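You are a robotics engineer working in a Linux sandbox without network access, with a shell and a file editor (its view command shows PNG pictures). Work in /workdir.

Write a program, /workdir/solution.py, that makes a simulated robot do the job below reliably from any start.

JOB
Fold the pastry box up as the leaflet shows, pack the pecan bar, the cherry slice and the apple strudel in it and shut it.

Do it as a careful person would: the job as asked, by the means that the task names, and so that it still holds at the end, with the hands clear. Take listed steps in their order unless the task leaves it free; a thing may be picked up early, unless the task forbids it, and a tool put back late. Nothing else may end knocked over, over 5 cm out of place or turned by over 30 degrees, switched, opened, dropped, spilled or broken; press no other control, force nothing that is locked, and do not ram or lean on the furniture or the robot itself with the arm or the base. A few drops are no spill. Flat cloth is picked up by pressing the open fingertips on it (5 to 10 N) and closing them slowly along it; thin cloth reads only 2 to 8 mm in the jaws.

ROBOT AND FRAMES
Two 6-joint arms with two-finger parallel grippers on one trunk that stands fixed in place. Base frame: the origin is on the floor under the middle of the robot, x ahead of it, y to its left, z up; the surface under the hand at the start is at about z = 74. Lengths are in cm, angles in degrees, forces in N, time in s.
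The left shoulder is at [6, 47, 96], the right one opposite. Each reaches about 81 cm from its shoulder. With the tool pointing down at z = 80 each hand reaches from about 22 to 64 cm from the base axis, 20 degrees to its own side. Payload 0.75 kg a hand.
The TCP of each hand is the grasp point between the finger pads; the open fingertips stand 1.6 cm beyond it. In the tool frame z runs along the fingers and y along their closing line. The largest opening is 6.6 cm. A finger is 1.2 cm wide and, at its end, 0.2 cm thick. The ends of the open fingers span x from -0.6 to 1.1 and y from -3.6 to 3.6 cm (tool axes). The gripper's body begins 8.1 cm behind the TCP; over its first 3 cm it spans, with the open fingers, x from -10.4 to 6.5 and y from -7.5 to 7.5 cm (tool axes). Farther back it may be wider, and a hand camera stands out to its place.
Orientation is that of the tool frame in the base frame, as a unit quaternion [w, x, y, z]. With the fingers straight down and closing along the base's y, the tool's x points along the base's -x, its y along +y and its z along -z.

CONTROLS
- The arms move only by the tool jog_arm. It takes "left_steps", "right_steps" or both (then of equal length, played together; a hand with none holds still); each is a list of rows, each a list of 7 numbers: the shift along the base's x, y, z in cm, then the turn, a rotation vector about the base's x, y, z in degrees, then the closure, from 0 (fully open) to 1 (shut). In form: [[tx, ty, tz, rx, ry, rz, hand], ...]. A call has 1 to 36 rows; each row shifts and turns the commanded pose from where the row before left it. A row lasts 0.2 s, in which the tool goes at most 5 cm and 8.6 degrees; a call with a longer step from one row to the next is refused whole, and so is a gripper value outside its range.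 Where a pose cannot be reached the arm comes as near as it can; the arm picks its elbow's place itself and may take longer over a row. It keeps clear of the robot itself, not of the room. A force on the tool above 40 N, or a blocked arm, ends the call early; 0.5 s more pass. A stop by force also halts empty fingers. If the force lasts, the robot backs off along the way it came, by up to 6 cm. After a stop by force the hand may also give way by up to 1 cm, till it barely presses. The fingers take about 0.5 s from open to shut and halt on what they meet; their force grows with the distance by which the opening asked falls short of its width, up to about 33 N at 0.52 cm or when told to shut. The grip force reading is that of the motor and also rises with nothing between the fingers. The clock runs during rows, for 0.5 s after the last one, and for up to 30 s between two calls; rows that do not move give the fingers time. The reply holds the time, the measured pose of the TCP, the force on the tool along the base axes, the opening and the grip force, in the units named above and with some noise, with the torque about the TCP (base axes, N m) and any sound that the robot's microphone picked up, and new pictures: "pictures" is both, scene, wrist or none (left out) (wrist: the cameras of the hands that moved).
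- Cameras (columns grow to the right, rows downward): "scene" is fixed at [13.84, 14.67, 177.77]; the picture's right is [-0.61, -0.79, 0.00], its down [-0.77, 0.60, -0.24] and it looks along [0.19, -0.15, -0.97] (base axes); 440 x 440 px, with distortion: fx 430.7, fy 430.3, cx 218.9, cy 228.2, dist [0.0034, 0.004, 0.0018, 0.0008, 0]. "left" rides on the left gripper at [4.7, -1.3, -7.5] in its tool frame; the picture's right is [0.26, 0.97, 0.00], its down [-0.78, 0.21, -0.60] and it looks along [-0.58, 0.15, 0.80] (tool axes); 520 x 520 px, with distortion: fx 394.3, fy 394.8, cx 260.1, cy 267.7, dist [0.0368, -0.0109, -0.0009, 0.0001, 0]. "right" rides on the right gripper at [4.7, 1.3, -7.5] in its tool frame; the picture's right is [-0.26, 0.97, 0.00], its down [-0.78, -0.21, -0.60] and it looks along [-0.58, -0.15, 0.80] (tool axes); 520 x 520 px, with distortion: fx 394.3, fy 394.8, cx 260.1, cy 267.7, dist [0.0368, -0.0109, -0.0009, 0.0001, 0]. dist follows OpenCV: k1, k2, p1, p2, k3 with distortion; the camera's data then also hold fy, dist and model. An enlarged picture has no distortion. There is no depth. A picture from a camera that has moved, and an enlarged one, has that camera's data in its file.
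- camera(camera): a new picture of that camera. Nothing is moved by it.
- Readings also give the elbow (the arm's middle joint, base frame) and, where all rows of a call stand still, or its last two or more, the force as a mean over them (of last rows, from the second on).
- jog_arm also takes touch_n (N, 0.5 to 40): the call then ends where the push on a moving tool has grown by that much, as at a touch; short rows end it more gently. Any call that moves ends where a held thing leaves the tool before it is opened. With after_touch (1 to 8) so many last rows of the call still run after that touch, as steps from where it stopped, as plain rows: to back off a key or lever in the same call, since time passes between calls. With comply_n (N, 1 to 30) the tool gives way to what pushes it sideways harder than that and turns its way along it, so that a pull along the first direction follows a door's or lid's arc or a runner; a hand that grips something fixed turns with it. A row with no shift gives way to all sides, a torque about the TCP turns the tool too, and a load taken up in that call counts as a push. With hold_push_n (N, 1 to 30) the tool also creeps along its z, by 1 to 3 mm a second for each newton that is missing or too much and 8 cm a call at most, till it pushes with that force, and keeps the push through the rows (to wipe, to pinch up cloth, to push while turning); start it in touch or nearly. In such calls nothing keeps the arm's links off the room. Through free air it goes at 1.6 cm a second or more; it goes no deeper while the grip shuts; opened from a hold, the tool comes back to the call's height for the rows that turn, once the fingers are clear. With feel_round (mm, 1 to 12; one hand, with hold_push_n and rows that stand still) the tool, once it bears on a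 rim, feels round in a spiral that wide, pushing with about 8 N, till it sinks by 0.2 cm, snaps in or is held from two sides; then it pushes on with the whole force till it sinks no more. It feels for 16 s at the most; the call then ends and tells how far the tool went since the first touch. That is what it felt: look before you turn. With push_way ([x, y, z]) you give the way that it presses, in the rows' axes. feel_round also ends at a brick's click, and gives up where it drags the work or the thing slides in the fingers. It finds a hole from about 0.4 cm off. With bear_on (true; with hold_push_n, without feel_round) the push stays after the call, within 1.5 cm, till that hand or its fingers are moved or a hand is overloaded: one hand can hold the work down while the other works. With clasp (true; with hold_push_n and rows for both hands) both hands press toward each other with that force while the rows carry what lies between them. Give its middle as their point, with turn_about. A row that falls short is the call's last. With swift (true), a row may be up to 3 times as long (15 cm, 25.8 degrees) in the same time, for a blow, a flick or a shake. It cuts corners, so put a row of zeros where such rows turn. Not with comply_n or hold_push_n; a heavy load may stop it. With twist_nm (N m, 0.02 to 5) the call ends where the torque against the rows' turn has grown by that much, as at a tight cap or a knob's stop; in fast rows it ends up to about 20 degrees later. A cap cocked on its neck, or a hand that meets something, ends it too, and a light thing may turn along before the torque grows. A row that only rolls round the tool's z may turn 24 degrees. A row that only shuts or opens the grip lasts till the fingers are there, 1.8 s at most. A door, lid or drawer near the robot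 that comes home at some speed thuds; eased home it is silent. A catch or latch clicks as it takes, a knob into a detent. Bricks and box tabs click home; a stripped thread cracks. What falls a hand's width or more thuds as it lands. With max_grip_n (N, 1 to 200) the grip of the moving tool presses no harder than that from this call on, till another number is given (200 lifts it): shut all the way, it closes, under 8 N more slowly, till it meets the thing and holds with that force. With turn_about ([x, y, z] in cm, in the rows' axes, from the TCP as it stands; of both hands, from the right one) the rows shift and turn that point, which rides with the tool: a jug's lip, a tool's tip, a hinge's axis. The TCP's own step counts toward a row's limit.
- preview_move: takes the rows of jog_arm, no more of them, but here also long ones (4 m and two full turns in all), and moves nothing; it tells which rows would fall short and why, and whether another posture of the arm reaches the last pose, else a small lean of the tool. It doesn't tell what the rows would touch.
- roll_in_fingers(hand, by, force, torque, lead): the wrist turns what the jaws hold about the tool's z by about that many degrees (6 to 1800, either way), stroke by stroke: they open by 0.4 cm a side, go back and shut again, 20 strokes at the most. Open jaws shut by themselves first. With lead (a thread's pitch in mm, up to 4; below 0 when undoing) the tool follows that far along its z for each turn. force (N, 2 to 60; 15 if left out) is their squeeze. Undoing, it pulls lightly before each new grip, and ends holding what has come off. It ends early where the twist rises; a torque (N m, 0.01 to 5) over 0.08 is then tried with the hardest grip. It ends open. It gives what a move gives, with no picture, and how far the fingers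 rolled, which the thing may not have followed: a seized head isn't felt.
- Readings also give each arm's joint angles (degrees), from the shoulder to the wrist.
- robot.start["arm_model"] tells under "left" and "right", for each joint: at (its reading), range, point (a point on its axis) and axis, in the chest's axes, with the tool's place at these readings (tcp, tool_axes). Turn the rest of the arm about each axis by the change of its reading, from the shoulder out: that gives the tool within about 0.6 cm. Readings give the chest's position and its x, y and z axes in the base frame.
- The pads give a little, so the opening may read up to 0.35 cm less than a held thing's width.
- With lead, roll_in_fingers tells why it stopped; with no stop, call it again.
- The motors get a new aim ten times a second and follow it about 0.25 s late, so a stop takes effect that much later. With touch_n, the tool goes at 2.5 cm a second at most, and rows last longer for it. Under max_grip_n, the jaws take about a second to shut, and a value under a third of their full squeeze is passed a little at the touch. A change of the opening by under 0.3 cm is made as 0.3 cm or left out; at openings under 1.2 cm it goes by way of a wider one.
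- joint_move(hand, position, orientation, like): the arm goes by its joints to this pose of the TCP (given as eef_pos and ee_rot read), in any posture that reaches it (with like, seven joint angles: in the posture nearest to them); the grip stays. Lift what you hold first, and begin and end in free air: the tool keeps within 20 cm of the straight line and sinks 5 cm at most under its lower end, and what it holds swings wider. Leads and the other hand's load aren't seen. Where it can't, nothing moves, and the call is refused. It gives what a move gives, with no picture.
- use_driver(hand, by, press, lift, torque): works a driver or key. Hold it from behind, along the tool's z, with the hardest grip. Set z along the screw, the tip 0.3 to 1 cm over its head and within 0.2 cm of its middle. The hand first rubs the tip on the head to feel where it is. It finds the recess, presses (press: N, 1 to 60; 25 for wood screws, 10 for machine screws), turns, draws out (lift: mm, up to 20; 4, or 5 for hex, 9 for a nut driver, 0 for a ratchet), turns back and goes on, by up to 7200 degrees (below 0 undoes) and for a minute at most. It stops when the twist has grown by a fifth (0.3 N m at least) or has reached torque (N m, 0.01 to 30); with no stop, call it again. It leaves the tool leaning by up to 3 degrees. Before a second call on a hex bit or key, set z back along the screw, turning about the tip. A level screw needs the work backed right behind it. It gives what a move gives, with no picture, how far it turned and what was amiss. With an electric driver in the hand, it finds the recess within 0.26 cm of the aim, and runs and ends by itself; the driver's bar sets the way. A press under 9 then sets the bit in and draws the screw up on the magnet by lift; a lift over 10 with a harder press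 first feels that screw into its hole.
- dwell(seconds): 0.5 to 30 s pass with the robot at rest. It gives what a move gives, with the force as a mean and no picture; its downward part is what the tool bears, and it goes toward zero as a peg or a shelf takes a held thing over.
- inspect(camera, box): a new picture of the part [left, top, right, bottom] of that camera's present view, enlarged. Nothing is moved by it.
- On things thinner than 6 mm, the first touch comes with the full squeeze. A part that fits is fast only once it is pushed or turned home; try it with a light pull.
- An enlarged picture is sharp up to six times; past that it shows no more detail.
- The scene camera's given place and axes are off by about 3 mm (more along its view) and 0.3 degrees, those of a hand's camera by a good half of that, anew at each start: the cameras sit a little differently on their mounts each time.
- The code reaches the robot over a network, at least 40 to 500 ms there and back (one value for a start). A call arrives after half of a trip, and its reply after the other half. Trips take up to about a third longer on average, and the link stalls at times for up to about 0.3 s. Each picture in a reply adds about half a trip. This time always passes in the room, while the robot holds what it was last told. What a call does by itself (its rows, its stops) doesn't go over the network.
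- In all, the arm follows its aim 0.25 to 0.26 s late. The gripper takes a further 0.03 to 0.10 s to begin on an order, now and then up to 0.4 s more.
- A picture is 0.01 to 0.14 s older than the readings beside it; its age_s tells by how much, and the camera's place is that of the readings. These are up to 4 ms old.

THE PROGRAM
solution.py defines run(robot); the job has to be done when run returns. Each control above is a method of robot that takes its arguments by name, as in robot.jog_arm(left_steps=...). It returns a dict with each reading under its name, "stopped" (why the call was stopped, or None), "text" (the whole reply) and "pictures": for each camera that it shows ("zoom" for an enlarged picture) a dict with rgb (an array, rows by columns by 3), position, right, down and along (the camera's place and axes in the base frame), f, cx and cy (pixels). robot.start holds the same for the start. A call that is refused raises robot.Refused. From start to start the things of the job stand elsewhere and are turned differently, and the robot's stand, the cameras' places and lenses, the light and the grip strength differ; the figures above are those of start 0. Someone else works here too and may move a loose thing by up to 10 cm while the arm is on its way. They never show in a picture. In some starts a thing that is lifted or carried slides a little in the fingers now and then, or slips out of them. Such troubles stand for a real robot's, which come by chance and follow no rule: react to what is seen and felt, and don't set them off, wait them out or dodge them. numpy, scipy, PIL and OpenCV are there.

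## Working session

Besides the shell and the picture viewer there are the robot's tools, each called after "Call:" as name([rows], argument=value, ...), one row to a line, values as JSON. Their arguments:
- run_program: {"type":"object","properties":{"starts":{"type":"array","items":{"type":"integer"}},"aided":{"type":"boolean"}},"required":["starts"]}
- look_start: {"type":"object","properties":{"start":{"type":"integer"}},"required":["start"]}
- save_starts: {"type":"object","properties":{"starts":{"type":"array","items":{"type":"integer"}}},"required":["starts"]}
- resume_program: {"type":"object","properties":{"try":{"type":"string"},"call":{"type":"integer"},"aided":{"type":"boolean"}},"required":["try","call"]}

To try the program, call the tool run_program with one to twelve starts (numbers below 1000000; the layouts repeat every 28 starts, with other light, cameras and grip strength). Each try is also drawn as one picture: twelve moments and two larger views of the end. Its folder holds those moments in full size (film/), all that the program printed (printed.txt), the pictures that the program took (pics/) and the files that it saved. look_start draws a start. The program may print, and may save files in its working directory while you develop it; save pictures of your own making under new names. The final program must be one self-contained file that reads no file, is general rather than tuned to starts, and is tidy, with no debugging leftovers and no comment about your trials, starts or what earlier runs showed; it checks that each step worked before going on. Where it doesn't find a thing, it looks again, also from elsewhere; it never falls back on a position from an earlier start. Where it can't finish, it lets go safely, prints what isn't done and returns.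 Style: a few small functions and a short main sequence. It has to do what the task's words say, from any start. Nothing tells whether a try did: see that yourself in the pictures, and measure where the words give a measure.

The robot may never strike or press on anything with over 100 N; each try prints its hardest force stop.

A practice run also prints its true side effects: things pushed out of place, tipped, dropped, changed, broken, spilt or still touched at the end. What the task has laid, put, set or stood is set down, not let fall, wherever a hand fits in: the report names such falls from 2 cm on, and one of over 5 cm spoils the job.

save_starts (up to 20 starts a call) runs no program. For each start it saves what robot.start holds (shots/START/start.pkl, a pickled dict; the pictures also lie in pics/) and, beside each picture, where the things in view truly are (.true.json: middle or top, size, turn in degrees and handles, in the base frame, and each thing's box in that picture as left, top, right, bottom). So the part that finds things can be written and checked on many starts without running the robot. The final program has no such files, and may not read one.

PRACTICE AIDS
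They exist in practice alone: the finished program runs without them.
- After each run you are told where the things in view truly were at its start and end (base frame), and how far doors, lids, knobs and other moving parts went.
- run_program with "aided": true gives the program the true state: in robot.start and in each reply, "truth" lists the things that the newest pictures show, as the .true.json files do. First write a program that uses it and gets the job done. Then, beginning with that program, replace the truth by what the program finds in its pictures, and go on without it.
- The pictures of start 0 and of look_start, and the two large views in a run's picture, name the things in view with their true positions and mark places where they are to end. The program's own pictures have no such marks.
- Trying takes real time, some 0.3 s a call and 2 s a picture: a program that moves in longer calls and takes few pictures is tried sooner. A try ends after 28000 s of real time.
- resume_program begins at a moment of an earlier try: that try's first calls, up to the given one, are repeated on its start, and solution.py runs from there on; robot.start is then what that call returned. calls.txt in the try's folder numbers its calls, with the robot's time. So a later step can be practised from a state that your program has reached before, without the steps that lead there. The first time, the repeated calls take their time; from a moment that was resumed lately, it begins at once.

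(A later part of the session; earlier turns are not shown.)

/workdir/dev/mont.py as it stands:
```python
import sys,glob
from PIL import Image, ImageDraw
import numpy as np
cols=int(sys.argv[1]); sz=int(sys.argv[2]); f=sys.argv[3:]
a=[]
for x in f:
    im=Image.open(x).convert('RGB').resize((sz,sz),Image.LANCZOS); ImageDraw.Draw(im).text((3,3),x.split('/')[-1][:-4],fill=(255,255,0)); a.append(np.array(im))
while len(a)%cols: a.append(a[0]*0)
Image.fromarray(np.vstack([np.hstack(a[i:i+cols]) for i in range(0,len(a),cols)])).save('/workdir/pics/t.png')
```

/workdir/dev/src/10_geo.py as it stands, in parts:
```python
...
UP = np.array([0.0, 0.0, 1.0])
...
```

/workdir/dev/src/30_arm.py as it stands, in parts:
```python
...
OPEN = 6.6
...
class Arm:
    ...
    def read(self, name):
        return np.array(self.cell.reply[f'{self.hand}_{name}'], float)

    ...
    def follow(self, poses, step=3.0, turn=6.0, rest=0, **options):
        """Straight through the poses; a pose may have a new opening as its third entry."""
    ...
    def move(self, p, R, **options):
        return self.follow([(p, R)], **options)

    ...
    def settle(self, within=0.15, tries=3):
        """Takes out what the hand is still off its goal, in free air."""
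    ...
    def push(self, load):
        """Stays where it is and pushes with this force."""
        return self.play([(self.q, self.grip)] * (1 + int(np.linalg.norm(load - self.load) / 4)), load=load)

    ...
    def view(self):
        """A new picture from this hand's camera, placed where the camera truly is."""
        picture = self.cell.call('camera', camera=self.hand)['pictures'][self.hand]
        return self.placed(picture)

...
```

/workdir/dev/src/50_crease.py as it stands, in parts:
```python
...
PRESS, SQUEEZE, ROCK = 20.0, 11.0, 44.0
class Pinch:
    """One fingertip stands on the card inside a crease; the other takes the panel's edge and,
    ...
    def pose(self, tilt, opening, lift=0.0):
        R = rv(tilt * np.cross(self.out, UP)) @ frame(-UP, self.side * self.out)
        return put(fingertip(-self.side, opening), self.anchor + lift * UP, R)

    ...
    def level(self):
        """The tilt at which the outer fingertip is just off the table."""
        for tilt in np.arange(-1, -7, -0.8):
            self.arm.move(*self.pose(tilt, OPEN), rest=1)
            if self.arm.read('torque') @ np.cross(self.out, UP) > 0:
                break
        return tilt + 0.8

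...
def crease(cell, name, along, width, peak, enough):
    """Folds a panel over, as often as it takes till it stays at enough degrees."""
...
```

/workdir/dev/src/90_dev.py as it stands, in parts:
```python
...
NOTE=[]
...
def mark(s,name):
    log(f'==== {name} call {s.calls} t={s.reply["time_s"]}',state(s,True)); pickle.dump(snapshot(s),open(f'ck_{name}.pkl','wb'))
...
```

```bash
cd /workdir/dev; cat src/60_walls.py src/90_dev.py m1.py b.sh l.sh off.py
```

```text
# ---------------------------------------------------------------- the ears and the front wall
def fold_ear(cell, arm, name, peak):
    """Sweeps an ear round with the shut fingers while the other hand holds the base."""
    box = cell.box.copy()
    corner = np.sign(PANELS[name][3][0]) * [12.72, 12.0 if 'front' in name else 11.6]
    rims = []
    for angle in np.linspace(box.angles[name] - 22, peak, 12):
        box.angles[name] = angle
        rims.append((box.point([*corner, 0], name), -box.frames()[name][0][:, 2]))
    R = posture(arm, [rim - 2 * UP + out for rim, out in rims], box.R[:, 0])
    tips = [rim + 2.2 * R[:, 2] + out * max(1.1, 0.4 - 2.2 * out @ R[:, 2]) for rim, out in rims]
    travel(arm, *put(fingertip(), tips[0] + 6 * UP, R), height=TABLE + 11)
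    arm.set_opening(0.2, 1)
    arm.move(*put(fingertip(), tips[0], R), step=1)
    arm.follow([put(fingertip(), tip, R) for tip in tips[1:]], step=0.7, rest=2)
    arm.follow([put(fingertip(), tip, R) for tip in tips[-2:3:-1]], step=1.2)
    arm.move(*put(fingertip(), tips[4] + 7 * UP, R), step=1.5)
    cell.expect(name, 0.52 * peak, 14)
    cell.doubt(0.3, 1.5, **{PANELS[name][0]: 3})


def fold_ears(cell, arm, holder, end, peak, enough):
    names = [f'{side} {end} ear' for side in ('left', 'right')]
    for attempt in range(4):
        short = [name for name in names if cell.box.angles[name] < enough]
        if not short:
            return
        if not holder.load.any():
            hold(cell, holder)
            inspect(cell, arm, 0, 9 if end == 'back' else -9)
        for name in short:
            fold_ear(cell, arm, name, peak + 10 * attempt)
        inspect(cell, arm, 0, 9 if end == 'back' else -9)
    raise Trouble(f'the {end} ears do not stay in')


def roll_front(cell):
    """The leading finger lifts the front and rolls it over the ears; the other backs the wall."""
    arm, box = cell.right, cell.box.copy()
    X, Y = box.R[:, 0], box.R[:, 1]
    edge = box.point([0, -18.4, 0], 'inner')
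    low = np.array([*edge[:2], TABLE + 0.7])
    stations = [(low - 1.5 * Y + 6 * UP, 25, 0.3), (low - 1.5 * Y, 25, 0.3), (low + 1.2 * Y, 30, 0.3)]
    top, inner = box.angles['top'], box.angles['inner']
    for front, roll, tilt, opening in ((12, 16, 30, 0.3), (30, 18, 30, 3), (50, 24, 30, 5.5), (70, 30, 30, 5.5),
                                       (88, 36, 32, 5.1), (90, 46, 31, 4.4), (90, 55, 28, 3.9), (90, 64, 23, 3.3),
                                       (90, 72, 17, 2.7), (90, 81, 9, 1.9), (90, 90, 0, 1.0)):
        box.angles.update(front=front, top=max(top, roll), inner=max(inner, roll))
        stations.append((box.point([0, -16.7, 0], 'inner'), tilt, opening))
    for aside in range(0, 46, 3):
        upright = leaning(arm, edge, Y, -X, aside)
        lead = fingertip(np.sign(upright[:, 1] @ Y), 1) * [0, 1, 0]
        poses = [(*put(fingertip() + opening * lead, tip, rv(tilt * X) @ upright), opening)
                 for tip, tilt, opening in stations]
        if arm.leeway(*[pose[:2] for pose in poses]) > 15:
            break
    log('aside',aside)  #dev
    travel(arm, *poses[0][:2], height=TABLE + 11)
    arm.set_opening(0.3, 1, max_grip_n=200)
    arm.follow(poses[1:2], step=1)
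    arm.settle()
    for pose in poses[2:]:  #dev
        arm.follow([pose], step=0.5, turn=2)  #dev
        if pose[2]>3 or pose is poses[-1]: cell.zoom(cell.at(0,-9,2),11) if cell.calls%3==0 else 0  #dev
    arm.set_opening(0.6, 3)
    cell.zoom(cell.at(0,-9,2),11)  #dev
    arm.set_opening(4)
    lift_off(arm)
TN={'front':'front wall','top':'wall top','inner':'inner wall','back':'back wall','lid':'lid','flap':'lid flap','left':'left side','right':'right side','left wing':'left lid wing','right wing':'right lid wing'}
SHORT={n:''.join(w[0] for w in n.split()).upper() if ' ' in n else n for n in NAMES}
def take_truth(s):
    for t in s.reply.get('truth') or []: s.truth[t['name'].replace('pastry box ','')]=t
def true_angles(s): return {n:s.truth[TN.get(n,n)]['now'] for n in CREASES if TN.get(n,n) in s.truth}
LAST={}
def moved(t,every):
    now=np.array([*t['centre'][:2],t['yaw']/3])
    if not every and np.abs(now-LAST.get('@',0)).max()<0.45: return ''
    LAST['@']=now; return f" @{t['centre'][0]},{t['centre'][1]},{t['yaw']:.0f}"
def state(s,every=False):
    try: return state0(s,every)
    finally: LAST.update(true_angles(s))
def state0(s,every):
    t=s.truth.get('pastry box')
    return (' '.join(f'{SHORT[n]}={a:.1f}' for n,a in true_angles(s).items() if abs(a)>2.5 and (every or abs(a-LAST.get(n,0))>0.25))+moved(t,every)+(f" z{t['centre'][2]} tilt{t['tilt']}" if t['tilt'] or t['centre'][2]>74.25 else '')) if t else ''
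def trace(s,arm,force=False):
    r=s.reply; extra=[l[:160] for l in r['text'].split('\n') if not any(l.startswith(k) for k in ('stops so','time_s','left_','right_','chest','left joints','right joints','pictures','truth'))]
    if s.verbose or force or extra or r['stopped']:
        (p,R),(p0,R0)=arm.pose(),arm.goal(); B=s.box.R
        v=lambda a,n:','.join(f'{x:.{n}f}' for x in a)
        log(f"{s.calls}{arm.hand[0]}",v(B.T@(p+R@fingertip()-s.box.p),1),'e'+v(B.T@(p-p0),1),'F'+v(B.T@arm.read('contact_force'),0),*(['M'+v(B.T@arm.read('torque'),1),'r'+v(B.T@rvec(R@R0.T),1)] if s.verbose>1 else []),f"w{arm.read('opening'):.2f}/{arm.read('grip_force'):.0f}",NOTE.pop() if NOTE else '',state(s),(r['stopped'] or '')[:90],*extra)
NOTE=[]
def compare(s,tag):
    ta=true_angles(s); t=s.truth.get('pastry box'); yaw=atand(s.box.R[1,0],s.box.R[0,0])
    log(f'{s.calls:3d}  ',tag,('err '+str(np.array([*(s.box.p[:2]-t['centre'][:2]),yaw-t['yaw']]).round(1))) if t else f'box {s.box.p[:2]} {yaw:.1f}',' '.join(f"{SHORT[n]}={a:.0f}±{s.spread(n):.0f}"+(f'({ta[n]:.0f})' if n in ta else '') for n,a in s.box.angles.items() if n!='base' and (s.spread(n)>1.5 or abs(a-ta.get(n,0))>1.5)))
def overlay(v,box,col=(0,0,255)):
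    im=v.rgb.copy(); uv=v.linearised(box,box.p)[0]
    for (x,y) in uv: cv2.circle(im,(int(x*4+.5),int(y*4+.5)),4,col,-1,cv2.LINE_AA,2)
    return im
def shot(s,view,box,quality):
    n=len(s.shots); s.shots.append(s.calls)
    cv2.imwrite(f'fit_{s.calls:04d}.jpg',overlay(view,box)[...,::-1])
def snapshot(s):
    d={k:v for k,v in s.__dict__.items() if k not in('robot','reply','left','right','box')}
    d['box']=(s.box.p,s.box.R,s.box.angles)
    for h in('left','right'): d[h]={k:v for k,v in getattr(s,h).__dict__.items() if k!='cell'}
    return d
def mark(s,name):
    log(f'==== {name} call {s.calls} t={s.reply["time_s"]}',state(s,True)); pickle.dump(snapshot(s),open(f'ck_{name}.pkl','wb'))
SNAPS={}
REPLIES={}
def snap(s):
    SNAPS[s.calls]=pickle.dumps(snapshot(s))
    REPLIES[s.calls]={**{k:v for k,v in s.reply.items() if k not in ('pictures','text','arm_model')},'sent':{h:getattr(s,h).sent for h in ('left','right')}}
def restore(s,d):
    s.box=Box(*d.pop('box'))
    for h in('left','right'): getattr(s,h).__dict__.update(d.pop(h))
    s.__dict__.update(d); s.take_truth()
def zoom(s,P=None,half=14):
    p=s.reply['pictures'].get('scene') if 0 else getattr(s,'scene_cam',None)
    if p is None:
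        p=s.call('camera',camera='scene')['pictures']['scene']; p=s.scene_cam={k:v for k,v in p.items() if k!='rgb'}
    P=s.at(0,0,2) if P is None else P
    Q=(P-p['position'])@np.column_stack([p['right'],p['down'],p['along']]); u=p['f']*Q[:2]/Q[2]+[p['cx'],p['cy']]
    w=half*p['f']/Q[2]; u=np.clip(u,w,440-w)
    r=s.call('inspect',camera='scene',box=[int(x) for x in (u[0]-w,u[1]-w,u[0]+w,u[1]+w)])
    cv2.imwrite(f'fit_{s.calls:04d}.jpg',r['pictures']['zoom']['rgb'][...,::-1])
for f in (snap,take_truth,trace,compare,shot,mark,zoom): setattr(Cell,f.__name__,f)
def run(robot):
    cell=Cell(robot)
    if 'RESUME' in globals():
        import base64; restore(cell,pickle.loads(base64.b64decode(RESUME)))
    try: main(cell)
    except Exception: log(traceback.format_exc()[-900:])
    pickle.dump(SNAPS,open('snaps.pkl','wb')); pickle.dump(REPLIES,open('replies.pkl','wb'))
    log('==== end call',cell.calls,'t',cell.reply['time_s'],state(cell,True))
def main(cell):
    L,Rr=cell.left,cell.right
    cell.verbose=0
    Rr.wake(); cell.box.p+=2.5*cell.box.R[:,0]; cell.expect("left",75,3); cell.look(L)
    carry(cell,np.array([40,13,TABLE])); inspect(cell,L,0,0); cell.mark('carried')
    crease(cell,'right',3,4.5,134,70); cell.mark('right')
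    crease(cell,'inner',0,5.0,100,16); cell.mark('inner')
    park(L)
    inspect(cell,Rr,0,-5,34); inspect(cell,Rr,0,-8,24,30); cell.mark('calibrated')
    cell.verbose=1
    fold_ears(cell,L,Rr,'back',150,66); cell.mark('back ears')
#!/bin/bash
# b.sh main.py [run checkpoint]: dev build
cd /workdir/dev; cat src/[1-7]*.py src/90_dev.py $1 > /workdir/solution.py
if [ -n "$2" ]; then python3 - $2 $3 >> /workdir/solution.py <<'P'
import sys,glob,base64,pickle
k=sys.argv[2]
f=glob.glob(f'/workdir/runs/{sys.argv[1]}*/'+('snaps.pkl' if k.isdigit() else f'ck_{k}.pkl'))[0]; b=open(f,'rb').read()
if k.isdigit(): b=pickle.loads(b)[int(k)]
print(f'RESUME={base64.b64encode(b)!r}'); print(f.split('/')[-2],'call',pickle.loads(b)['calls'],file=sys.stderr)
P
fi
python3 -m py_compile /workdir/solution.py
#!/bin/bash
# l.sh [cols size n]: log and fit pictures of the last run (or of R=glob)
d=$(ls -d /workdir/runs/${R:-*} | tail -1); echo $d; cut -c1-${W:-210} $d/log.txt | tail -n ${N:-150}; tail -5 $d/printed.txt
f=$(ls $d/fit_*.jpg 2>/dev/null| tail -n ${3:-8}); [ -n "$f" ] && python3 /workdir/dev/mont.py ${1:-4} ${2:-340} $f; true
import os,glob,json,sys; os.chdir('/tmp')
for f in sorted(glob.glob('/workdir/dev/src/*.py')):
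    if not f.endswith('80_main.py'): exec(compile(open(f).read(),f,'exec'))
from PIL import Image
def out(im,name='t'): Image.fromarray(im).save(f'/workdir/pics/{name}.png')
def sheet(ims,cols,sz=None,name='t'):
    ims=[cv2.resize(i,(sz,sz),interpolation=cv2.INTER_AREA) if sz else i for i in ims]
    while len(ims)%cols: ims.append(ims[0]*0)
    out(np.vstack([np.hstack(ims[i:i+cols]) for i in range(0,len(ims),cols)]),name)
class Fake:
    def __init__(s,n):
        s.start=pickle.load(open(f'/workdir/shots/{n}/start.pkl','rb')); s.th={}
        for f in glob.glob(f'/workdir/shots/{n}/pics/*.true.json'):
            for t in json.load(open(f))['things']: s.th[t['name']]=t
```

View /workdir/start0/pics/000_scene.png

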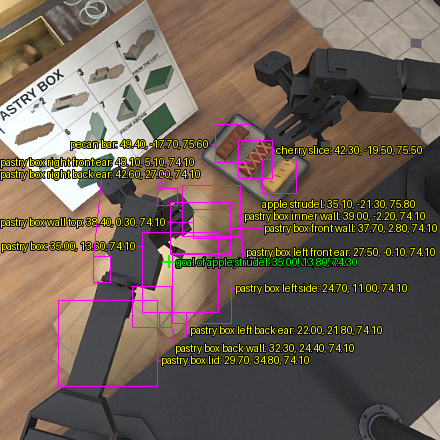

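```bash
cd /workdir; ls; ls pics | head -50; ls runs | tail -5; ls runs/034_start15 | head -30; cd dev; ./l.sh 4 340 8
```

```text
__pycache__
dev
pics
runs
shots
solution.py
start0
blank.png
m0.png
m12.png
m24.png
t.png
030_start15
031_start15
032_start15
033_start15
034_start15
calls.txt
ck_carried.pkl
film
film.png
fit_0079.jpg
fit_0092.jpg
fit_0095.jpg
fit_0113.jpg
fit_0130.jpg
log.txt
pics
printed.txt
replies.pkl
snaps.pkl
solution.py
/workdir/runs/034_start15
 79   look5 q=0.60 116 [73, 115, 115, 116] step [-0.2 -0.4  1.1  0.2  0.1 -0. ] err [0.7 1.2 1.8] 
 92   look6 q=0.79 201 [198, 201, 201, 201] step [ 0.3 -0.4  0.4  0.2 -0.5  0.1] err [1.1 0.7 1.3] 
==== carried call 92 t=169.8 left=75.0 @39.1,11.7,-2
 95   look7 q=0.80 156 [156, 156, 156, 156] step [-0.1 -0.   0.1  0.1 -0.2  0. ] err [1.3 0.6 0.9] 
113   look8 q=0.82 182 [121, 182, 182, 182] step [ 0.  -0.   0.2  0.1 -0.1  0. ] err [1.3 0.5 1.1] right=5±3(4)
130   look9 q=0.78 173 [115, 173, 173, 173] step [-0.  -0.   0.2 -0.6  0.2  0. ] err [1.3 0.7 1.3] right=12±3(15)
Traceback (most recent call last):
  File "solution.py", line 1042, in run
    try: main(cell)
         ~~~~^^^^^^
  File "solution.py", line 1051, in main
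    crease(cell,'right',3,4.5,134,70); cell.mark('right')
    ~~~~~~^^^^^^^^^^^^^^^^^^^^^^^^^^^
  File "solution.py", line 900, in crease
    pinch.fold(peak)
    ~~~~~~~~~~^^^^^^
  File "solution.py", line 877, in fold
    if not arm.follow([(*self.pose(tilt, opening - 0.2), asked)], turn=2, rest=2, max_grip_n=SQUEEZE):
           ~~~~~~~~~~^^^^^^^^^^^^^^^^^^^^^^^^^^^^^^^^^^^^^^^^^^^^^^^^^^^^^^^^^^^^^^^^^^^^^^^^^^^^^^^^
  File "solution.py", line 512, in follow
    return self.play(path + path[-1:] * rest, **options)
           ~~~~~~~~~^^^^^^^^^^^^^^^^^^^^^^^^^^^^^^^^^^^^
  File "solution.py", line 517, in play
    raise Trouble(f'the {self.hand} hand cannot reach')
<run_path>.Trouble: the left hand cannot reach

==== end call 143 t 255.0 left=74.3 right=33.0 @33.8,11.6,-2
```

```bash
cd /workdir; ls runs | head -10; ls runs/00[1-4]*/pics | head -40; cat runs/034_start15/calls.txt | tail -3
```

```text
002_start1
004_start1
005_start1
006_start26
007_start26
008_start24
009_start26
010_start26
011_start26
012_start26
runs/002_start1/pics:
000_left.json
000_left.png
000_right.json
000_right.png
000_scene.json
000_scene.png

runs/004_start1/pics:
000_left.json
000_left.png
000_right.json
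000_right.png
000_scene.json
000_scene.png
001_zoom.json
001_zoom.png
002_zoom.json
002_zoom.png
003_zoom.json
003_zoom.png
004_zoom.json
004_zoom.png
005_zoom.json
005_zoom.png
006_zoom.json
006_zoom.png
007_zoom.json
007_zoom.png
008_right.json
008_right.png
009_left.json
009_left.png
010_zoom.json
010_zoom.png
011_zoom.json
011_zoom.png
141 251.0 s jog_arm
142 253.0 s jog_arm
143 255.0 s jog_arm
```

View /workdir/pics/blank.png

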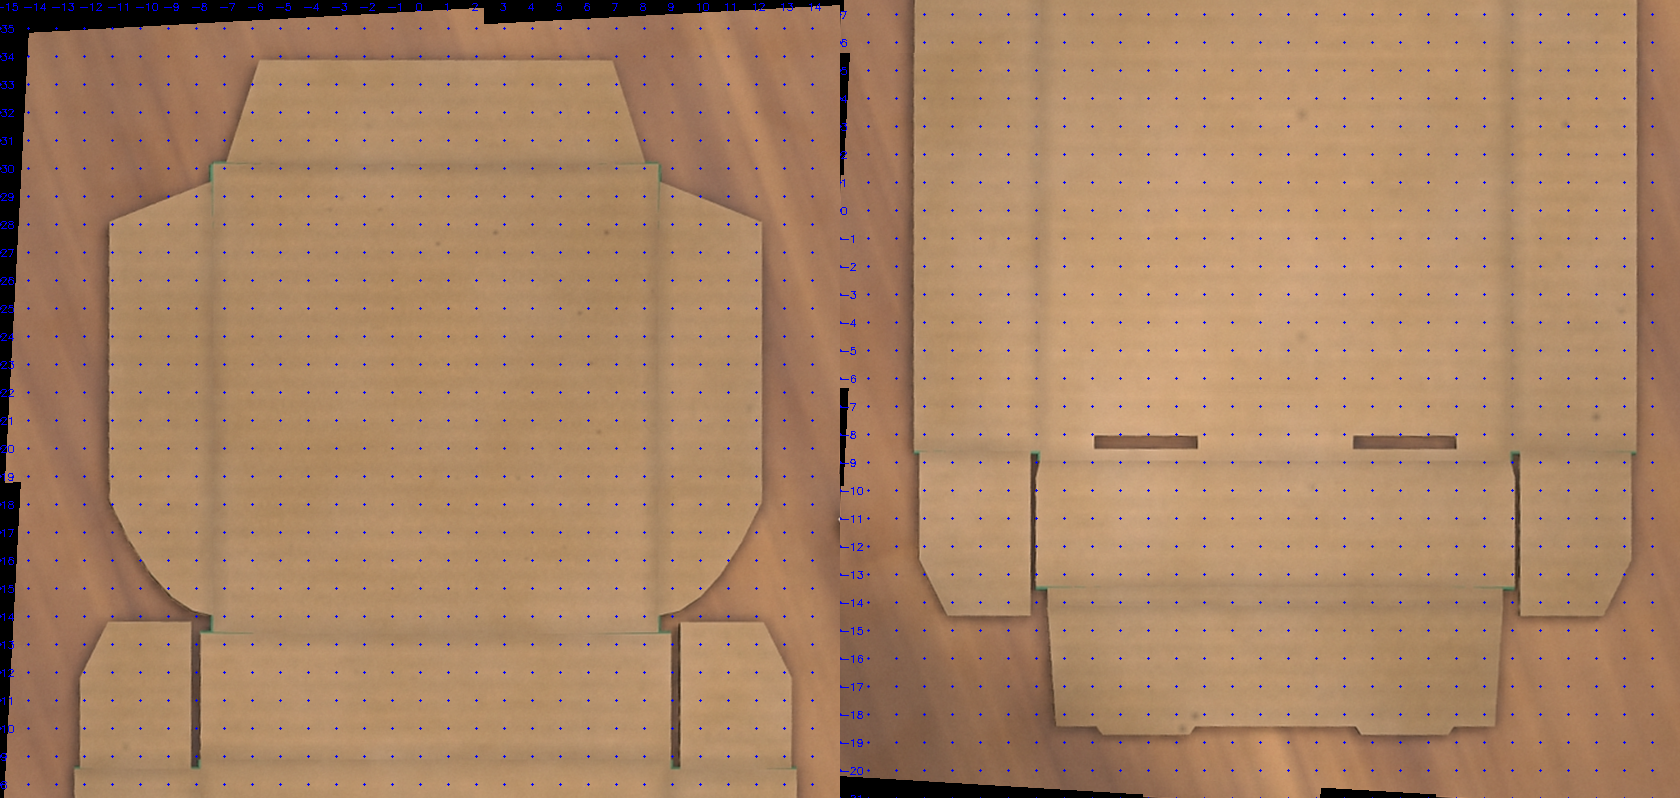

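```bash
cd /workdir/dev; cat > m1.py <<'E'
def main(cell):
    L,Rr=cell.left,cell.right
    cell.verbose=2
    crease(cell,'right',3,4.5,134,70); cell.mark('right')
E
./b.sh m1.py 034 carried
```

```text
034_start15 call 92
```

Call:
resume_program(try="034_start15", call=92, aided=true)

```text
start 15: the program ran to its end; ended at 245 s after 46 calls; force stops 0; side effects: bake box is still touched; picture: runs/035_start15/film.png
truly, at the start (base frame, cm): pastry box middle [40.1, 19.1, 74.1], turned 15.0 degrees; pecan bar middle [47.5, -34.0, 75.6], turned 115.0 degrees; pastry box inside top [40.1, 19.3, 74.3], turned 15.0 degrees; cherry slice middle [44.4, -27.3, 75.5], turned 115.0 degrees; apple strudel middle [41.2, -20.6, 75.8], turned 113.0 degrees; pastry box front wall middle [42.9, 8.3, 74.1], turned to -0.0 degrees (shut 90.0, open 0.0); pastry box left side middle [29.8, 16.4, 74.1], turned to 0.0 degrees (shut 90.0, open 0.0); pastry box wall top middle [43.6, 5.8, 74.1], turned to -0.0 degrees (shut 90.0, open 0.0); pastry box left front ear middle [32.7, 5.4, 74.1], turned to -0.0 degrees (shut 90.0, open 0.0); pastry box inner wall middle [44.2, 3.3, 74.1], turned to -0.0 degrees (shut 90.0, open 0.0); pastry box right side middle [50.4, 21.8, 74.1], turned to 0.0 degrees (shut 90.0, open 0.0); pastry box back wall middle [37.3, 29.9, 74.1], turned to -0.0 degrees (shut 90.0, open 0.0); pastry box right front ear middle [53.3, 10.7, 74.1], turned to -0.0 degrees (shut 90.0, open 0.0); pastry box left back ear middle [27.0, 27.2, 74.1], turned to 0.0 degrees (shut 90.0, open 0.0); pastry box right back ear middle [47.6, 32.5, 74.1], turned to 0.0 degrees (shut 90.0, open 0.0); pastry box lid middle [34.6, 40.2, 74.1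], turned to 0.0 degrees (shut 90.0, open 0.0)
truly, at the end (base frame, cm): pastry box middle [36.9, 11.2, 74.1], turned -1.0 degrees; pecan bar middle [47.5, -34.0, 75.6], turned 115.0 degrees; pastry box inside top [36.9, 11.3, 74.3], turned -1.0 degrees; cherry slice middle [44.4, -27.3, 75.5], turned 115.0 degrees; apple strudel middle [41.2, -20.6, 75.8], turned 113.0 degrees; pastry box right side middle [47.2, 11.0, 75.5], turned to 35.5 degrees (shut 90.0, open 0.0); pastry box right back ear middle [47.3, 22.1, 75.5], turned to 0.5 degrees (shut 90.0, open 0.0); pastry box back wall middle [37.1, 22.3, 74.2], turned to 0.0 degrees (shut 90.0, open 0.0); pastry box right front ear middle [47.0, -0.4, 75.5], turned to 0.1 degrees (shut 90.0, open 0.0); pastry box front wall middle [36.8, 0.0, 74.2], turned to 0.1 degrees (shut 90.0, open 0.0); pastry box left side middle [27.9, 11.3, 76.3], turned to 74.5 degrees (shut 90.0, open 0.0); pastry box right lid wing middle [46.9, 33.1, 74.2], turned to 0.1 degrees (shut 90.0, open 0.0); pastry box wall top middle [36.7, -2.6, 74.2], turned to -0.0 degrees (shut 90.0, open 0.0); pastry box left back ear middle [28.0, 22.4, 76.3], turned to -1.2 degrees (shut 90.0, open 0.0); pastry box lid middle [37.2, 33.0, 74.2], turned to -0.0 degrees (shut 90.0, open 0.0); pastry box inner wall middle [36.7, -5.2, 74.2], turned to -0.0 degrees (shut 90.0, open 0.0)
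truly, parts that move: pastry box front wall turns from 90 (shut) to 0 (open) degrees: -0 at the start, -0 to 0.1 on the way, 0.1 at the end; pastry box left side turns from 90 (shut) to 0 (open) degrees: 0 at the start, 0 to 89 on the way, 74.5 at the end; pastry box wall top turns from 90 (shut) to 0 (open) degrees: -0 at the start, -0 to -0 on the way, -0 at the end; pastry box left front ear turns from 90 (shut) to 0 (open) degrees: -0 at the start, -1.2 to -0 on the way, -1.1 at the end; pastry box inner wall turns from 90 (shut) to 0 (open) degrees: -0 at the start, -0 to -0 on the way, -0 at the end; pastry box right side turns from 90 (shut) to 0 (open) degrees: 0 at the start, 0 to 36 on the way, 35.5 at the end; pastry box back wall turns from 90 (shut) to 0 (open) degrees: -0 at the start, -0.3 to -0 on the way, 0 at the end; pastry box right front ear turns from 90 (shut) to 0 (open) degrees: -0 at the start, -0 to 0.1 on the way, 0.1 at the end
```

```bash
cd /workdir/dev; ./l.sh 4 340 4
```

```text
/workdir/runs/035_start15
93l 10.7,2.6,13.3 e0.6,-0.4,0.9 F-10,7,-1 M-0.1,-0.1,0.0 r-1.0,-1.4,-0.3 w6.59/0  left=75.0 @39.1,11.7,-2 
94l 10.5,2.7,12.2 e0.4,-0.3,0.9 F2,-1,3 M0.2,0.1,-0.0 r-1.1,-1.3,-0.2 w6.59/0   
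 95   look7 q=0.81 158 [158, 158, 158, 158] step [-0.1 -0.   0.1  0.1 -0.2  0. ] err [1.3 0.6 0.9] 
96l 10.6,2.8,2.1 e0.5,-0.2,0.9 F1,-1,3 M0.1,0.2,-0.1 r-0.9,-1.0,-0.2 w6.59/0   
97l 10.2,3.1,1.2 e0.1,0.1,0.0 F0,-0,3 M-0.0,-0.1,-0.0 r-0.2,-0.3,-0.2 w6.59/0   
98l 10.0,3.2,0.5 e-0.0,0.1,0.1 F-1,1,10 M0.1,0.6,-0.1 r0.1,0.2,-0.3 w6.59/0   
99l 10.1,3.2,0.5 e0.0,0.2,0.2 F-1,2,26 M-0.2,0.7,-0.2 r-0.0,-0.1,-0.4 w6.59/0   
100l 10.1,3.1,0.4 e0.0,0.1,0.1 F-8,6,22 M-0.2,0.4,-0.1 r0.0,0.1,-0.4 w6.59/0   
101l 10.1,3.1,0.3 e0.0,0.1,0.1 F-9,6,23 M-0.2,0.4,-0.1 r-0.1,0.1,-0.3 w6.59/0   
102l 10.1,3.1,0.3 e0.1,0.1,0.1 F-12,8,23 M-0.2,-0.9,0.0 r-0.0,-0.3,-0.2 w6.53/0   
103l 10.1,3.2,0.3 e0.0,0.2,0.1 F9,-2,18 M-0.0,0.6,-0.1 r-0.1,-0.3,-0.0 w6.53/0   
104l 9.9,3.2,0.3 e0.1,0.2,0.1 F3,3,15 M-0.1,0.0,-0.1 r-0.3,-0.5,0.0 w6.30/10 a-2 ask5.9 goal1.8  
105l 9.7,3.2,0.8 e0.1,0.2,0.2 F14,-2,16 M0.1,0.7,-0.0 r-0.5,-0.4,0.1 w6.21/9 a5 ask5.6 goal1.8 right=10.1 
106l 9.2,3.2,1.0 e-0.2,0.2,0.1 F8,-1,17 M0.1,0.5,0.0 r-0.1,0.2,0.1 w5.41/0 a12 ask5.5 goal1.7  
107l 9.4,3.1,1.1 e-0.2,0.1,0.1 F-7,5,16 M-0.0,0.5,-0.1 r0.1,0.3,-0.2 w6.59/0   @38.6,11.5,-2 
108l 10.3,3.0,1.2 e-0.0,-0.1,0.2 F-6,4,4 M0.1,0.3,0.0 r-0.0,-0.2,-0.3 w6.59/0   
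109l 10.6,3.0,11.3 e0.2,-0.1,-0.0 F-10,7,-1 M-0.0,-0.2,0.0 r-0.2,-0.7,0.0 w6.59/0   
110   look8 q=0.82 160 [102, 160, 160, 160] step [ 0.  -0.   0.2  0.4 -0.3  0. ] err [1.3 0.6 1.1] right=2±3(0)
111l 10.1,3.0,1.2 e0.1,-0.0,-0.0 F1,-2,2 M0.1,0.2,0.0 r-0.1,-0.4,-0.1 w6.59/0   
112l 10.1,3.0,0.5 e0.0,-0.0,0.1 F2,-0,7 M0.1,0.4,0.0 r-0.2,-0.3,-0.1 w6.59/0   
113l 10.1,3.0,0.5 e0.0,0.0,0.1 F-1,3,24 M-0.1,0.5,-0.1 r-0.2,-0.3,-0.1 w6.56/0   
114l 10.1,3.0,0.4 e0.1,0.0,0.1 F-8,6,24 M-0.1,0.4,-0.1 r-0.3,-0.2,-0.1 w6.59/0   
115l 10.1,3.0,0.3 e0.1,0.0,0.1 F-8,6,22 M-0.2,0.4,-0.1 r-0.1,0.1,0.1 w6.59/0   
116l 10.1,3.0,0.3 e0.1,0.0,0.1 F-12,7,22 M-0.1,-0.8,0.1 r-0.2,-0.3,0.0 w6.56/0   
117l 10.1,3.1,0.3 e0.0,0.1,0.1 F9,-1,16 M-0.1,0.4,-0.1 r-0.2,-0.3,0.0 w6.53/0   
118l 9.9,3.0,0.3 e0.0,0.1,0.1 F9,-2,17 M-0.1,0.4,-0.1 r-0.1,-0.3,-0.1 w6.11/8 a-2 ask5.9 goal1.8  
119l 9.7,3.1,0.3 e0.2,0.1,0.1 F8,0,15 M-0.1,-0.0,-0.1 r-0.1,-0.4,0.1 w6.02/10 a-2 ask5.4 goal1.8  
120l 9.4,3.1,0.7 e0.1,0.1,0.1 F13,-4,15 M0.0,0.6,-0.1 r-0.6,-0.2,0.3 w5.95/9 a5 ask5.3 goal1.8 right=9.7 
121l 8.8,3.1,1.0 e-0.3,0.1,0.1 F9,-1,17 M0.1,0.5,0.0 r-0.2,0.0,0.3 w5.12/0 a12 ask5.2 goal1.7  
122l 9.2,2.9,1.1 e-0.3,-0.1,0.1 F-7,4,21 M0.1,0.9,-0.1 r0.2,0.4,-0.6 w6.59/2   @37.9,11.3,-2 
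123l 10.3,2.8,1.2 e-0.0,-0.3,0.2 F-9,6,4 M-0.2,0.1,0.0 r0.0,-0.1,-0.7 w6.59/0   
124l 10.6,3.0,11.2 e0.2,-0.1,-0.1 F-11,7,0 M0.0,-0.1,-0.0 r-0.1,-0.4,-0.0 w6.56/0   
125   look9 q=0.81 159 [103, 159, 158, 158] step [ 0.  -0.   0.3  0.1 -0.1  0. ] err [1.3 0.5 1.4] right=3±3(2)
126l 10.2,3.0,1.2 e0.1,-0.0,0.1 F0,-0,3 M0.1,0.2,-0.0 r-0.1,-0.1,-0.1 w6.56/0   
127l 10.1,3.0,0.5 e0.0,-0.0,0.1 F-1,1,6 M0.1,0.3,0.0 r-0.1,-0.0,-0.1 w6.56/0   
128l 10.1,3.0,0.5 e0.1,-0.0,0.1 F-2,2,24 M-0.1,0.4,-0.1 r-0.2,-0.3,-0.0 w6.56/0   
129l 10.1,3.0,0.4 e0.1,-0.0,0.1 F-6,5,22 M-0.1,0.4,-0.1 r-0.4,-0.2,0.0 w6.56/0   
130l 10.1,3.0,0.3 e0.1,-0.0,0.1 F-8,6,23 M-0.3,0.4,-0.1 r-0.0,0.2,0.2 w6.59/0   
131l 10.2,3.0,0.3 e0.1,-0.0,0.1 F-10,7,22 M-0.1,-0.7,0.0 r-0.2,-0.3,0.2 w6.56/0   
132l 10.1,3.0,0.3 e0.0,0.0,0.1 F10,-0,16 M-0.1,0.4,-0.0 r-0.1,-0.1,0.1 w6.50/0   
133l 9.9,3.0,0.3 e0.0,0.0,0.1 F12,-2,17 M-0.0,0.6,-0.0 r-0.1,0.2,-0.0 w6.08/6 a-2 ask5.9 goal1.8  
134l 9.7,3.0,0.3 e0.2,0.1,0.1 F14,-5,16 M0.0,0.5,-0.1 r-0.2,-0.4,0.2 w5.95/9 a-2 ask5.4 goal1.8  
135l 9.4,3.1,0.7 e0.2,0.1,0.1 F12,-4,16 M0.1,0.5,-0.0 r-0.3,-0.1,0.4 w5.86/10 a5 ask5.2 goal1.8 right=11.7 
136l 9.2,3.1,1.1 e0.1,0.1,0.2 F8,-0,17 M-0.3,0.5,-0.1 r-0.5,-0.3,0.4 w5.76/10 a12 ask5.2 goal1.7 right=20.9 
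137l 8.9,3.1,1.4 e0.1,0.1,0.2 F9,-3,17 M0.1,0.6,0.1 r-0.7,0.1,0.3 w5.60/10 a19 ask5.1 goal1.6 right=28.7 @37.3,11.2,-1 
138l 8.5,3.1,1.7 e0.1,0.1,0.2 F7,-1,15 M0.1,0.2,0.0 r-0.9,0.1,0.4 w5.31/8 a26 ask4.9 goal1.5 right=36.0 
Traceback (most recent call last):
  File "solution.py", line 1042, in run
    try: main(cell)
         ~~~~^^^^^^
  File "solution.py", line 1049, in main
    crease(cell,'right',3,4.5,134,70); cell.mark('right')
    ~~~~~~^^^^^^^^^^^^^^^^^^^^^^^^^^^
  File "solution.py", line 900, in crease
    pinch.fold(peak)
    ~~~~~~~~~~^^^^^^
  File "solution.py", line 877, in fold
    if not arm.follow([(*self.pose(tilt, opening - 0.2), asked)], turn=2, rest=2, max_grip_n=SQUEEZE):
           ~~~~~~~~~~^^^^^^^^^^^^^^^^^^^^^^^^^^^^^^^^^^^^^^^^^^^^^^^^^^^^^^^^^^^^^^^^^^^^^^^^^^^^^^^^
  File "solution.py", line 512, in follow
    return self.play(path + path[-1:] * rest, **options)
           ~~~~~~~~~^^^^^^^^^^^^^^^^^^^^^^^^^^^^^^^^^^^^
  File "solution.py", line 517, in play
    raise Trouble(f'the {self.hand} hand cannot reach')
<run_path>.Trouble: the left hand cannot reach

==== end call 138 t 244.4 left=74.5 right=36.0 @37.0,11.2,-1
```

```bash
cd /workdir/dev; cat > m1.py <<'E'
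def main(cell):
    L,Rr=cell.left,cell.right
    cell.verbose=0
    s=Pinch(cell,'right',3,4.5); arm=L; PRESS=20; SQ=11
    tilt=1
    arm.follow([s.pose(tilt, OPEN, s.width + 0.5), s.pose(tilt, OPEN, 0.8)], step=1.2)
    arm.settle()
    arm.move(*s.pose(tilt, OPEN), step=0.4)
    arm.push(-PRESS * UP)
    tilt=s.level(); load=-PRESS * (UP + 0.4 * s.out)
    cell.verbose=2
    arm.move(*s.pose(tilt, OPEN), rest=2, load=load)
    opening=OPEN
    for k in range(14):
        if k>1: tilt+=2; s.anchor=s.anchor-0.03*s.out
        NOTE.append(f'a{tilt:.0f}')
        arm.follow([(*s.pose(tilt, opening - 0.2), opening-0.7)], turn=2, rest=2, max_grip_n=SQ)
        opening=arm.read('opening')
        if k>1 and arm.read('grip_force')<3: break
        if k in (1,4,6): arm.view()
E
./b.sh m1.py 034 95
```

```text
034_start15 call 95
```

Call:
resume_program(try="034_start15", call=95, aided=true)

```text
start 15: the program ran to its end; ended at 202 s after 17 calls; force stops 0; side effects: bake box is still touched; picture: runs/036_start15/film.png
truly, at the start (base frame, cm): pastry box middle [40.1, 19.1, 74.1], turned 15.0 degrees; pecan bar middle [47.5, -34.0, 75.6], turned 115.0 degrees; pastry box inside top [40.1, 19.3, 74.3], turned 15.0 degrees; cherry slice middle [44.4, -27.3, 75.5], turned 115.0 degrees; apple strudel middle [41.2, -20.6, 75.8], turned 113.0 degrees; pastry box front wall middle [42.9, 8.3, 74.1], turned to -0.0 degrees (shut 90.0, open 0.0); pastry box left side middle [29.8, 16.4, 74.1], turned to 0.0 degrees (shut 90.0, open 0.0); pastry box wall top middle [43.6, 5.8, 74.1], turned to -0.0 degrees (shut 90.0, open 0.0); pastry box left front ear middle [32.7, 5.4, 74.1], turned to -0.0 degrees (shut 90.0, open 0.0); pastry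 box inner wall middle [44.2, 3.3, 74.1], turned to -0.0 degrees (shut 90.0, open 0.0); pastry box right side middle [50.4, 21.8, 74.1], turned to 0.0 degrees (shut 90.0, open 0.0); pastry box back wall middle [37.3, 29.9, 74.1], turned to -0.0 degrees (shut 90.0, open 0.0); pastry box right front ear middle [53.3, 10.7, 74.1], turned to -0.0 degrees (shut 90.0, open 0.0); pastry box left back ear middle [27.0, 27.2, 74.1], turned to 0.0 degrees (shut 90.0, open 0.0); pastry box right back ear middle [47.6, 32.5, 74.1], turned to 0.0 degrees (shut 90.0, open 0.0); pastry box lid middle [34.6, 40.2, 74.1], turned to 0.0 degrees (shut 90.0, open 0.0)
truly, at the end (base frame, cm): pastry box middle [38.9, 11.6, 74.1], turned -2.0 degrees; pecan bar middle [47.5, -34.0, 75.6], turned 115.0 degrees; pastry box inside top [38.9, 11.8, 74.3], turned -2.0 degrees; cherry slice middle [44.4, -27.3, 75.5], turned 115.0 degrees; apple strudel middle [41.2, -20.6, 75.8], turned 113.0 degrees; pastry box right side middle [49.6, 11.3, 74.2], turned to 0.1 degrees (shut 90.0, open 0.0); pastry box right back ear middle [49.9, 22.4, 74.2], turned to 0.5 degrees (shut 90.0, open 0.0); pastry box back wall middle [39.3, 22.8, 74.2], turned to 0.0 degrees (shut 90.0, open 0.0); pastry box right front ear middle [49.2, -0.1, 74.2], turned to 0.1 degrees (shut 90.0, open 0.0); pastry box front wall middle [38.6, 0.4, 74.2], turned to 0.1 degrees (shut 90.0, open 0.0); pastry box left side middle [29.9, 11.9, 76.3], turned to 74.8 degrees (shut 90.0, open 0.0); pastry box right lid wing middle [49.3, 33.4, 74.2], turned to 0.1 degrees (shut 90.0, open 0.0); pastry box left back ear middle [30.2, 23.0, 76.3], turned to -1.2 degrees (shut 90.0, open 0.0); pastry box wall top middle [38.5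, -2.1, 74.2], turned to -0.0 degrees (shut 90.0, open 0.0); pastry box lid middle [39.6, 33.4, 74.2], turned to -0.0 degrees (shut 90.0, open 0.0); pastry box inner wall middle [38.4, -4.7, 74.2], turned to -0.0 degrees (shut 90.0, open 0.0)
truly, parts that move: pastry box front wall turns from 90 (shut) to 0 (open) degrees: -0 at the start, -0 to 0.1 on the way, 0.1 at the end; pastry box left side turns from 90 (shut) to 0 (open) degrees: 0 at the start, 0 to 75 on the way, 74.8 at the end; pastry box wall top turns from 90 (shut) to 0 (open) degrees: -0 at the start, -0 to -0 on the way, -0 at the end; pastry box left front ear turns from 90 (shut) to 0 (open) degrees: -0 at the start, -1.1 to -0 on the way, -1.1 at the end; pastry box inner wall turns from 90 (shut) to 0 (open) degrees: -0 at the start, -0 to -0 on the way, -0 at the end; pastry box right side turns from 90 (shut) to 0 (open) degrees: 0 at the start, 0 to 11.4 on the way, 0.1 at the end; pastry box back wall turns from 90 (shut) to 0 (open) degrees: -0 at the start, -0.1 to -0 on the way, 0 at the end; pastry box right front ear turns from 90 (shut) to 0 (open) degrees: -0 at the start, -0 to 0.1 on the way, 0.1 at the end
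```

```bash
cd /workdir/dev; ./l.sh 4 340 4; ls ../runs/036*/pics
```

```text
/workdir/runs/036_start15
103l 10.1,3.2,0.4 e0.1,0.2,0.2 F10,-1,18 M-0.0,0.6,-0.1 r-0.2,-0.3,0.0 w6.56/0  left=74.9 @39.2,11.7,-2 
104l 10.0,3.2,0.4 e0.0,0.2,0.2 F12,-2,19 M0.2,0.6,-0.1 r-0.2,-0.2,0.0 w6.34/10 a-2  
105l 10.0,3.2,0.4 e0.1,0.2,0.2 F6,1,17 M-0.1,0.1,-0.0 r-0.4,-0.4,0.0 w6.34/9 a-2  
107l 9.9,3.2,0.5 e0.1,0.2,0.2 F13,-3,16 M0.1,0.6,-0.1 r-0.5,-0.3,0.0 w6.30/9 a0 right=3.4 
108l 9.9,3.2,0.6 e0.1,0.2,0.2 F13,-4,15 M0.0,0.6,-0.1 r-0.6,-0.4,0.1 w6.30/10 a2 right=6.3 
109l 9.8,3.2,0.7 e0.1,0.2,0.2 F13,-3,17 M0.1,0.8,-0.1 r-0.3,-0.1,0.2 w6.30/10 a4 right=8.7 
111l 9.8,3.2,0.8 e0.1,0.2,0.2 F13,-3,16 M0.0,0.7,-0.0 r-0.1,0.1,0.2 w6.27/10 a6 right=11.4 
112l 9.4,3.1,0.9 e-0.2,0.1,0.1 F4,3,18 M-0.2,0.3,-0.1 r0.1,0.2,0.1 w5.50/0 a8  
==== end call 112 t 201.5 left=74.8 @38.9,11.6,-2
125_left.json
125_left.png
138_left.json
138_left.png
142_left.json
142_left.png
```

```bash
cd /workdir/dev; sed -i 's/PRESS=20; SQ=11/PRESS=24; SQ=17/; s/if k in (1,4,6): arm.view()//; s/tilt+=2; s.anchor=s.anchor-0.03/tilt+=3; s.anchor=s.anchor-0.03/' m1.py; ./b.sh m1.py 034 95
```

```text
034_start15 call 95
```

Call:
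resume_program(try="034_start15", call=95, aided=true)

```text
start 15: the program ran to its end; ended at 202 s after 16 calls; force stops 0; side effects: bake box is still touched; picture: runs/037_start15/film.png
truly, at the start (base frame, cm): pastry box middle [40.1, 19.1, 74.1], turned 15.0 degrees; pecan bar middle [47.5, -34.0, 75.6], turned 115.0 degrees; pastry box inside top [40.1, 19.3, 74.3], turned 15.0 degrees; cherry slice middle [44.4, -27.3, 75.5], turned 115.0 degrees; apple strudel middle [41.2, -20.6, 75.8], turned 113.0 degrees; pastry box front wall middle [42.9, 8.3, 74.1], turned to -0.0 degrees (shut 90.0, open 0.0); pastry box left side middle [29.8, 16.4, 74.1], turned to 0.0 degrees (shut 90.0, open 0.0); pastry box wall top middle [43.6, 5.8, 74.1], turned to -0.0 degrees (shut 90.0, open 0.0); pastry box left front ear middle [32.7, 5.4, 74.1], turned to -0.0 degrees (shut 90.0, open 0.0); pastry box inner wall middle [44.2, 3.3, 74.1], turned to -0.0 degrees (shut 90.0, open 0.0); pastry box right side middle [50.4, 21.8, 74.1], turned to 0.0 degrees (shut 90.0, open 0.0); pastry box back wall middle [37.3, 29.9, 74.1], turned to -0.0 degrees (shut 90.0, open 0.0); pastry box right front ear middle [53.3, 10.7, 74.1], turned to -0.0 degrees (shut 90.0, open 0.0); pastry box left back ear middle [27.0, 27.2, 74.1], turned to 0.0 degrees (shut 90.0, open 0.0); pastry box right back ear middle [47.6, 32.5, 74.1], turned to 0.0 degrees (shut 90.0, open 0.0); pastry box lid middle [34.6, 40.2, 74.1], turned to 0.0 degrees (shut 90.0, open 0.0)
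truly, at the end (base frame, cm): pastry box middle [38.9, 11.6, 74.1], turned -2.0 degrees; pecan bar middle [47.5, -34.0, 75.6], turned 115.0 degrees; pastry box inside top [39.0, 11.7, 74.3], turned -2.0 degrees; cherry slice middle [44.4, -27.3, 75.5], turned 115.0 degrees; apple strudel middle [41.2, -20.6, 75.8], turned 113.0 degrees; pastry box right side middle [49.6, 11.2, 74.4], turned to 7.1 degrees (shut 90.0, open 0.0); pastry box right back ear middle [49.9, 22.3, 74.4], turned to 0.5 degrees (shut 90.0, open 0.0); pastry box back wall middle [39.3, 22.7, 74.2], turned to 0.0 degrees (shut 90.0, open 0.0); pastry box right front ear middle [49.2, -0.2, 74.4], turned to 0.1 degrees (shut 90.0, open 0.0); pastry box front wall middle [38.6, 0.4, 74.2], turned to 0.1 degrees (shut 90.0, open 0.0); pastry box left side middle [30.0, 11.9, 76.3], turned to 74.8 degrees (shut 90.0, open 0.0); pastry box right lid wing middle [49.4, 33.4, 74.2], turned to 0.1 degrees (shut 90.0, open 0.0); pastry box left back ear middle [30.3, 23.0, 76.3], turned to -1.2 degrees (shut 90.0, open 0.0); pastry box wall top middle [38.5, -2.2, 74.2], turned to -0.0 degrees (shut 90.0, open 0.0); pastry box lid middle [39.7, 33.4, 74.2], turned to -0.0 degrees (shut 90.0, open 0.0); pastry box inner wall middle [38.4, -4.7, 74.2], turned to -0.0 degrees (shut 90.0, open 0.0)
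truly, parts that move: pastry box front wall turns from 90 (shut) to 0 (open) degrees: -0 at the start, -0 to 0.1 on the way, 0.1 at the end; pastry box left side turns from 90 (shut) to 0 (open) degrees: 0 at the start, 0 to 75 on the way, 74.8 at the end; pastry box wall top turns from 90 (shut) to 0 (open) degrees: -0 at the start, -0 to -0 on the way, -0 at the end; pastry box left front ear turns from 90 (shut) to 0 (open) degrees: -0 at the start, -1.1 to -0 on the way, -1.1 at the end; pastry box inner wall turns from 90 (shut) to 0 (open) degrees: -0 at the start, -0 to -0 on the way, -0 at the end; pastry box right side turns from 90 (shut) to 0 (open) degrees: 0 at the start, 0 to 22 on the way, 7.1 at the end; pastry box back wall turns from 90 (shut) to 0 (open) degrees: -0 at the start, -0.1 to -0 on the way, 0 at the end; pastry box right front ear turns from 90 (shut) to 0 (open) degrees: -0 at the start, -0 to 0.1 on the way, 0.1 at the end
```

```bash
cd /workdir/dev; ./l.sh 4 340 4
```

```text
/workdir/runs/037_start15
103l 10.1,3.2,0.4 e0.0,0.2,0.2 F6,3,22 M-0.2,0.4,-0.1 r-0.2,-0.2,-0.0 w6.53/0  left=74.9 @39.3,11.6,-2 
104l 10.0,3.2,0.4 e0.1,0.2,0.2 F13,-2,22 M-0.1,0.8,-0.1 r-0.0,-0.2,-0.0 w6.43/16 a-2  
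105l 10.0,3.2,0.4 e0.1,0.2,0.2 F14,-3,22 M-0.0,0.8,-0.2 r-0.2,-0.3,0.0 w6.43/16 a-2  
106l 10.0,3.2,0.5 e0.1,0.2,0.2 F15,-4,20 M0.0,0.7,-0.2 r-0.6,-0.0,0.1 w6.40/16 a1 right=4.3 
107l 9.9,3.2,0.7 e0.2,0.2,0.2 F15,-3,20 M0.1,0.8,-0.1 r-0.5,0.2,0.1 w6.40/15 a4 right=8.5 
108l 9.8,3.2,0.9 e0.1,0.2,0.2 F15,-3,20 M0.1,0.8,-0.1 r-0.6,-0.0,0.1 w6.34/16 a7 right=13.2 
109l 9.8,3.2,1.1 e0.1,0.2,0.2 F14,-4,21 M0.1,0.9,-0.1 r-0.7,-0.2,0.1 w6.30/14 a10 right=17.7 
110l 9.7,3.2,1.3 e0.2,0.2,0.3 F14,-3,22 M0.1,0.8,-0.0 r-0.6,-0.2,0.2 w6.27/16 a13 right=22.0 
111l 9.4,3.2,1.3 e-0.1,0.2,0.2 F7,2,21 M-0.1,0.2,-0.1 r-0.6,-0.0,0.2 w5.54/0 a16 right=7.1 
==== end call 111 t 201.9 left=74.8 right=7.1 @39.0,11.6,-2
```

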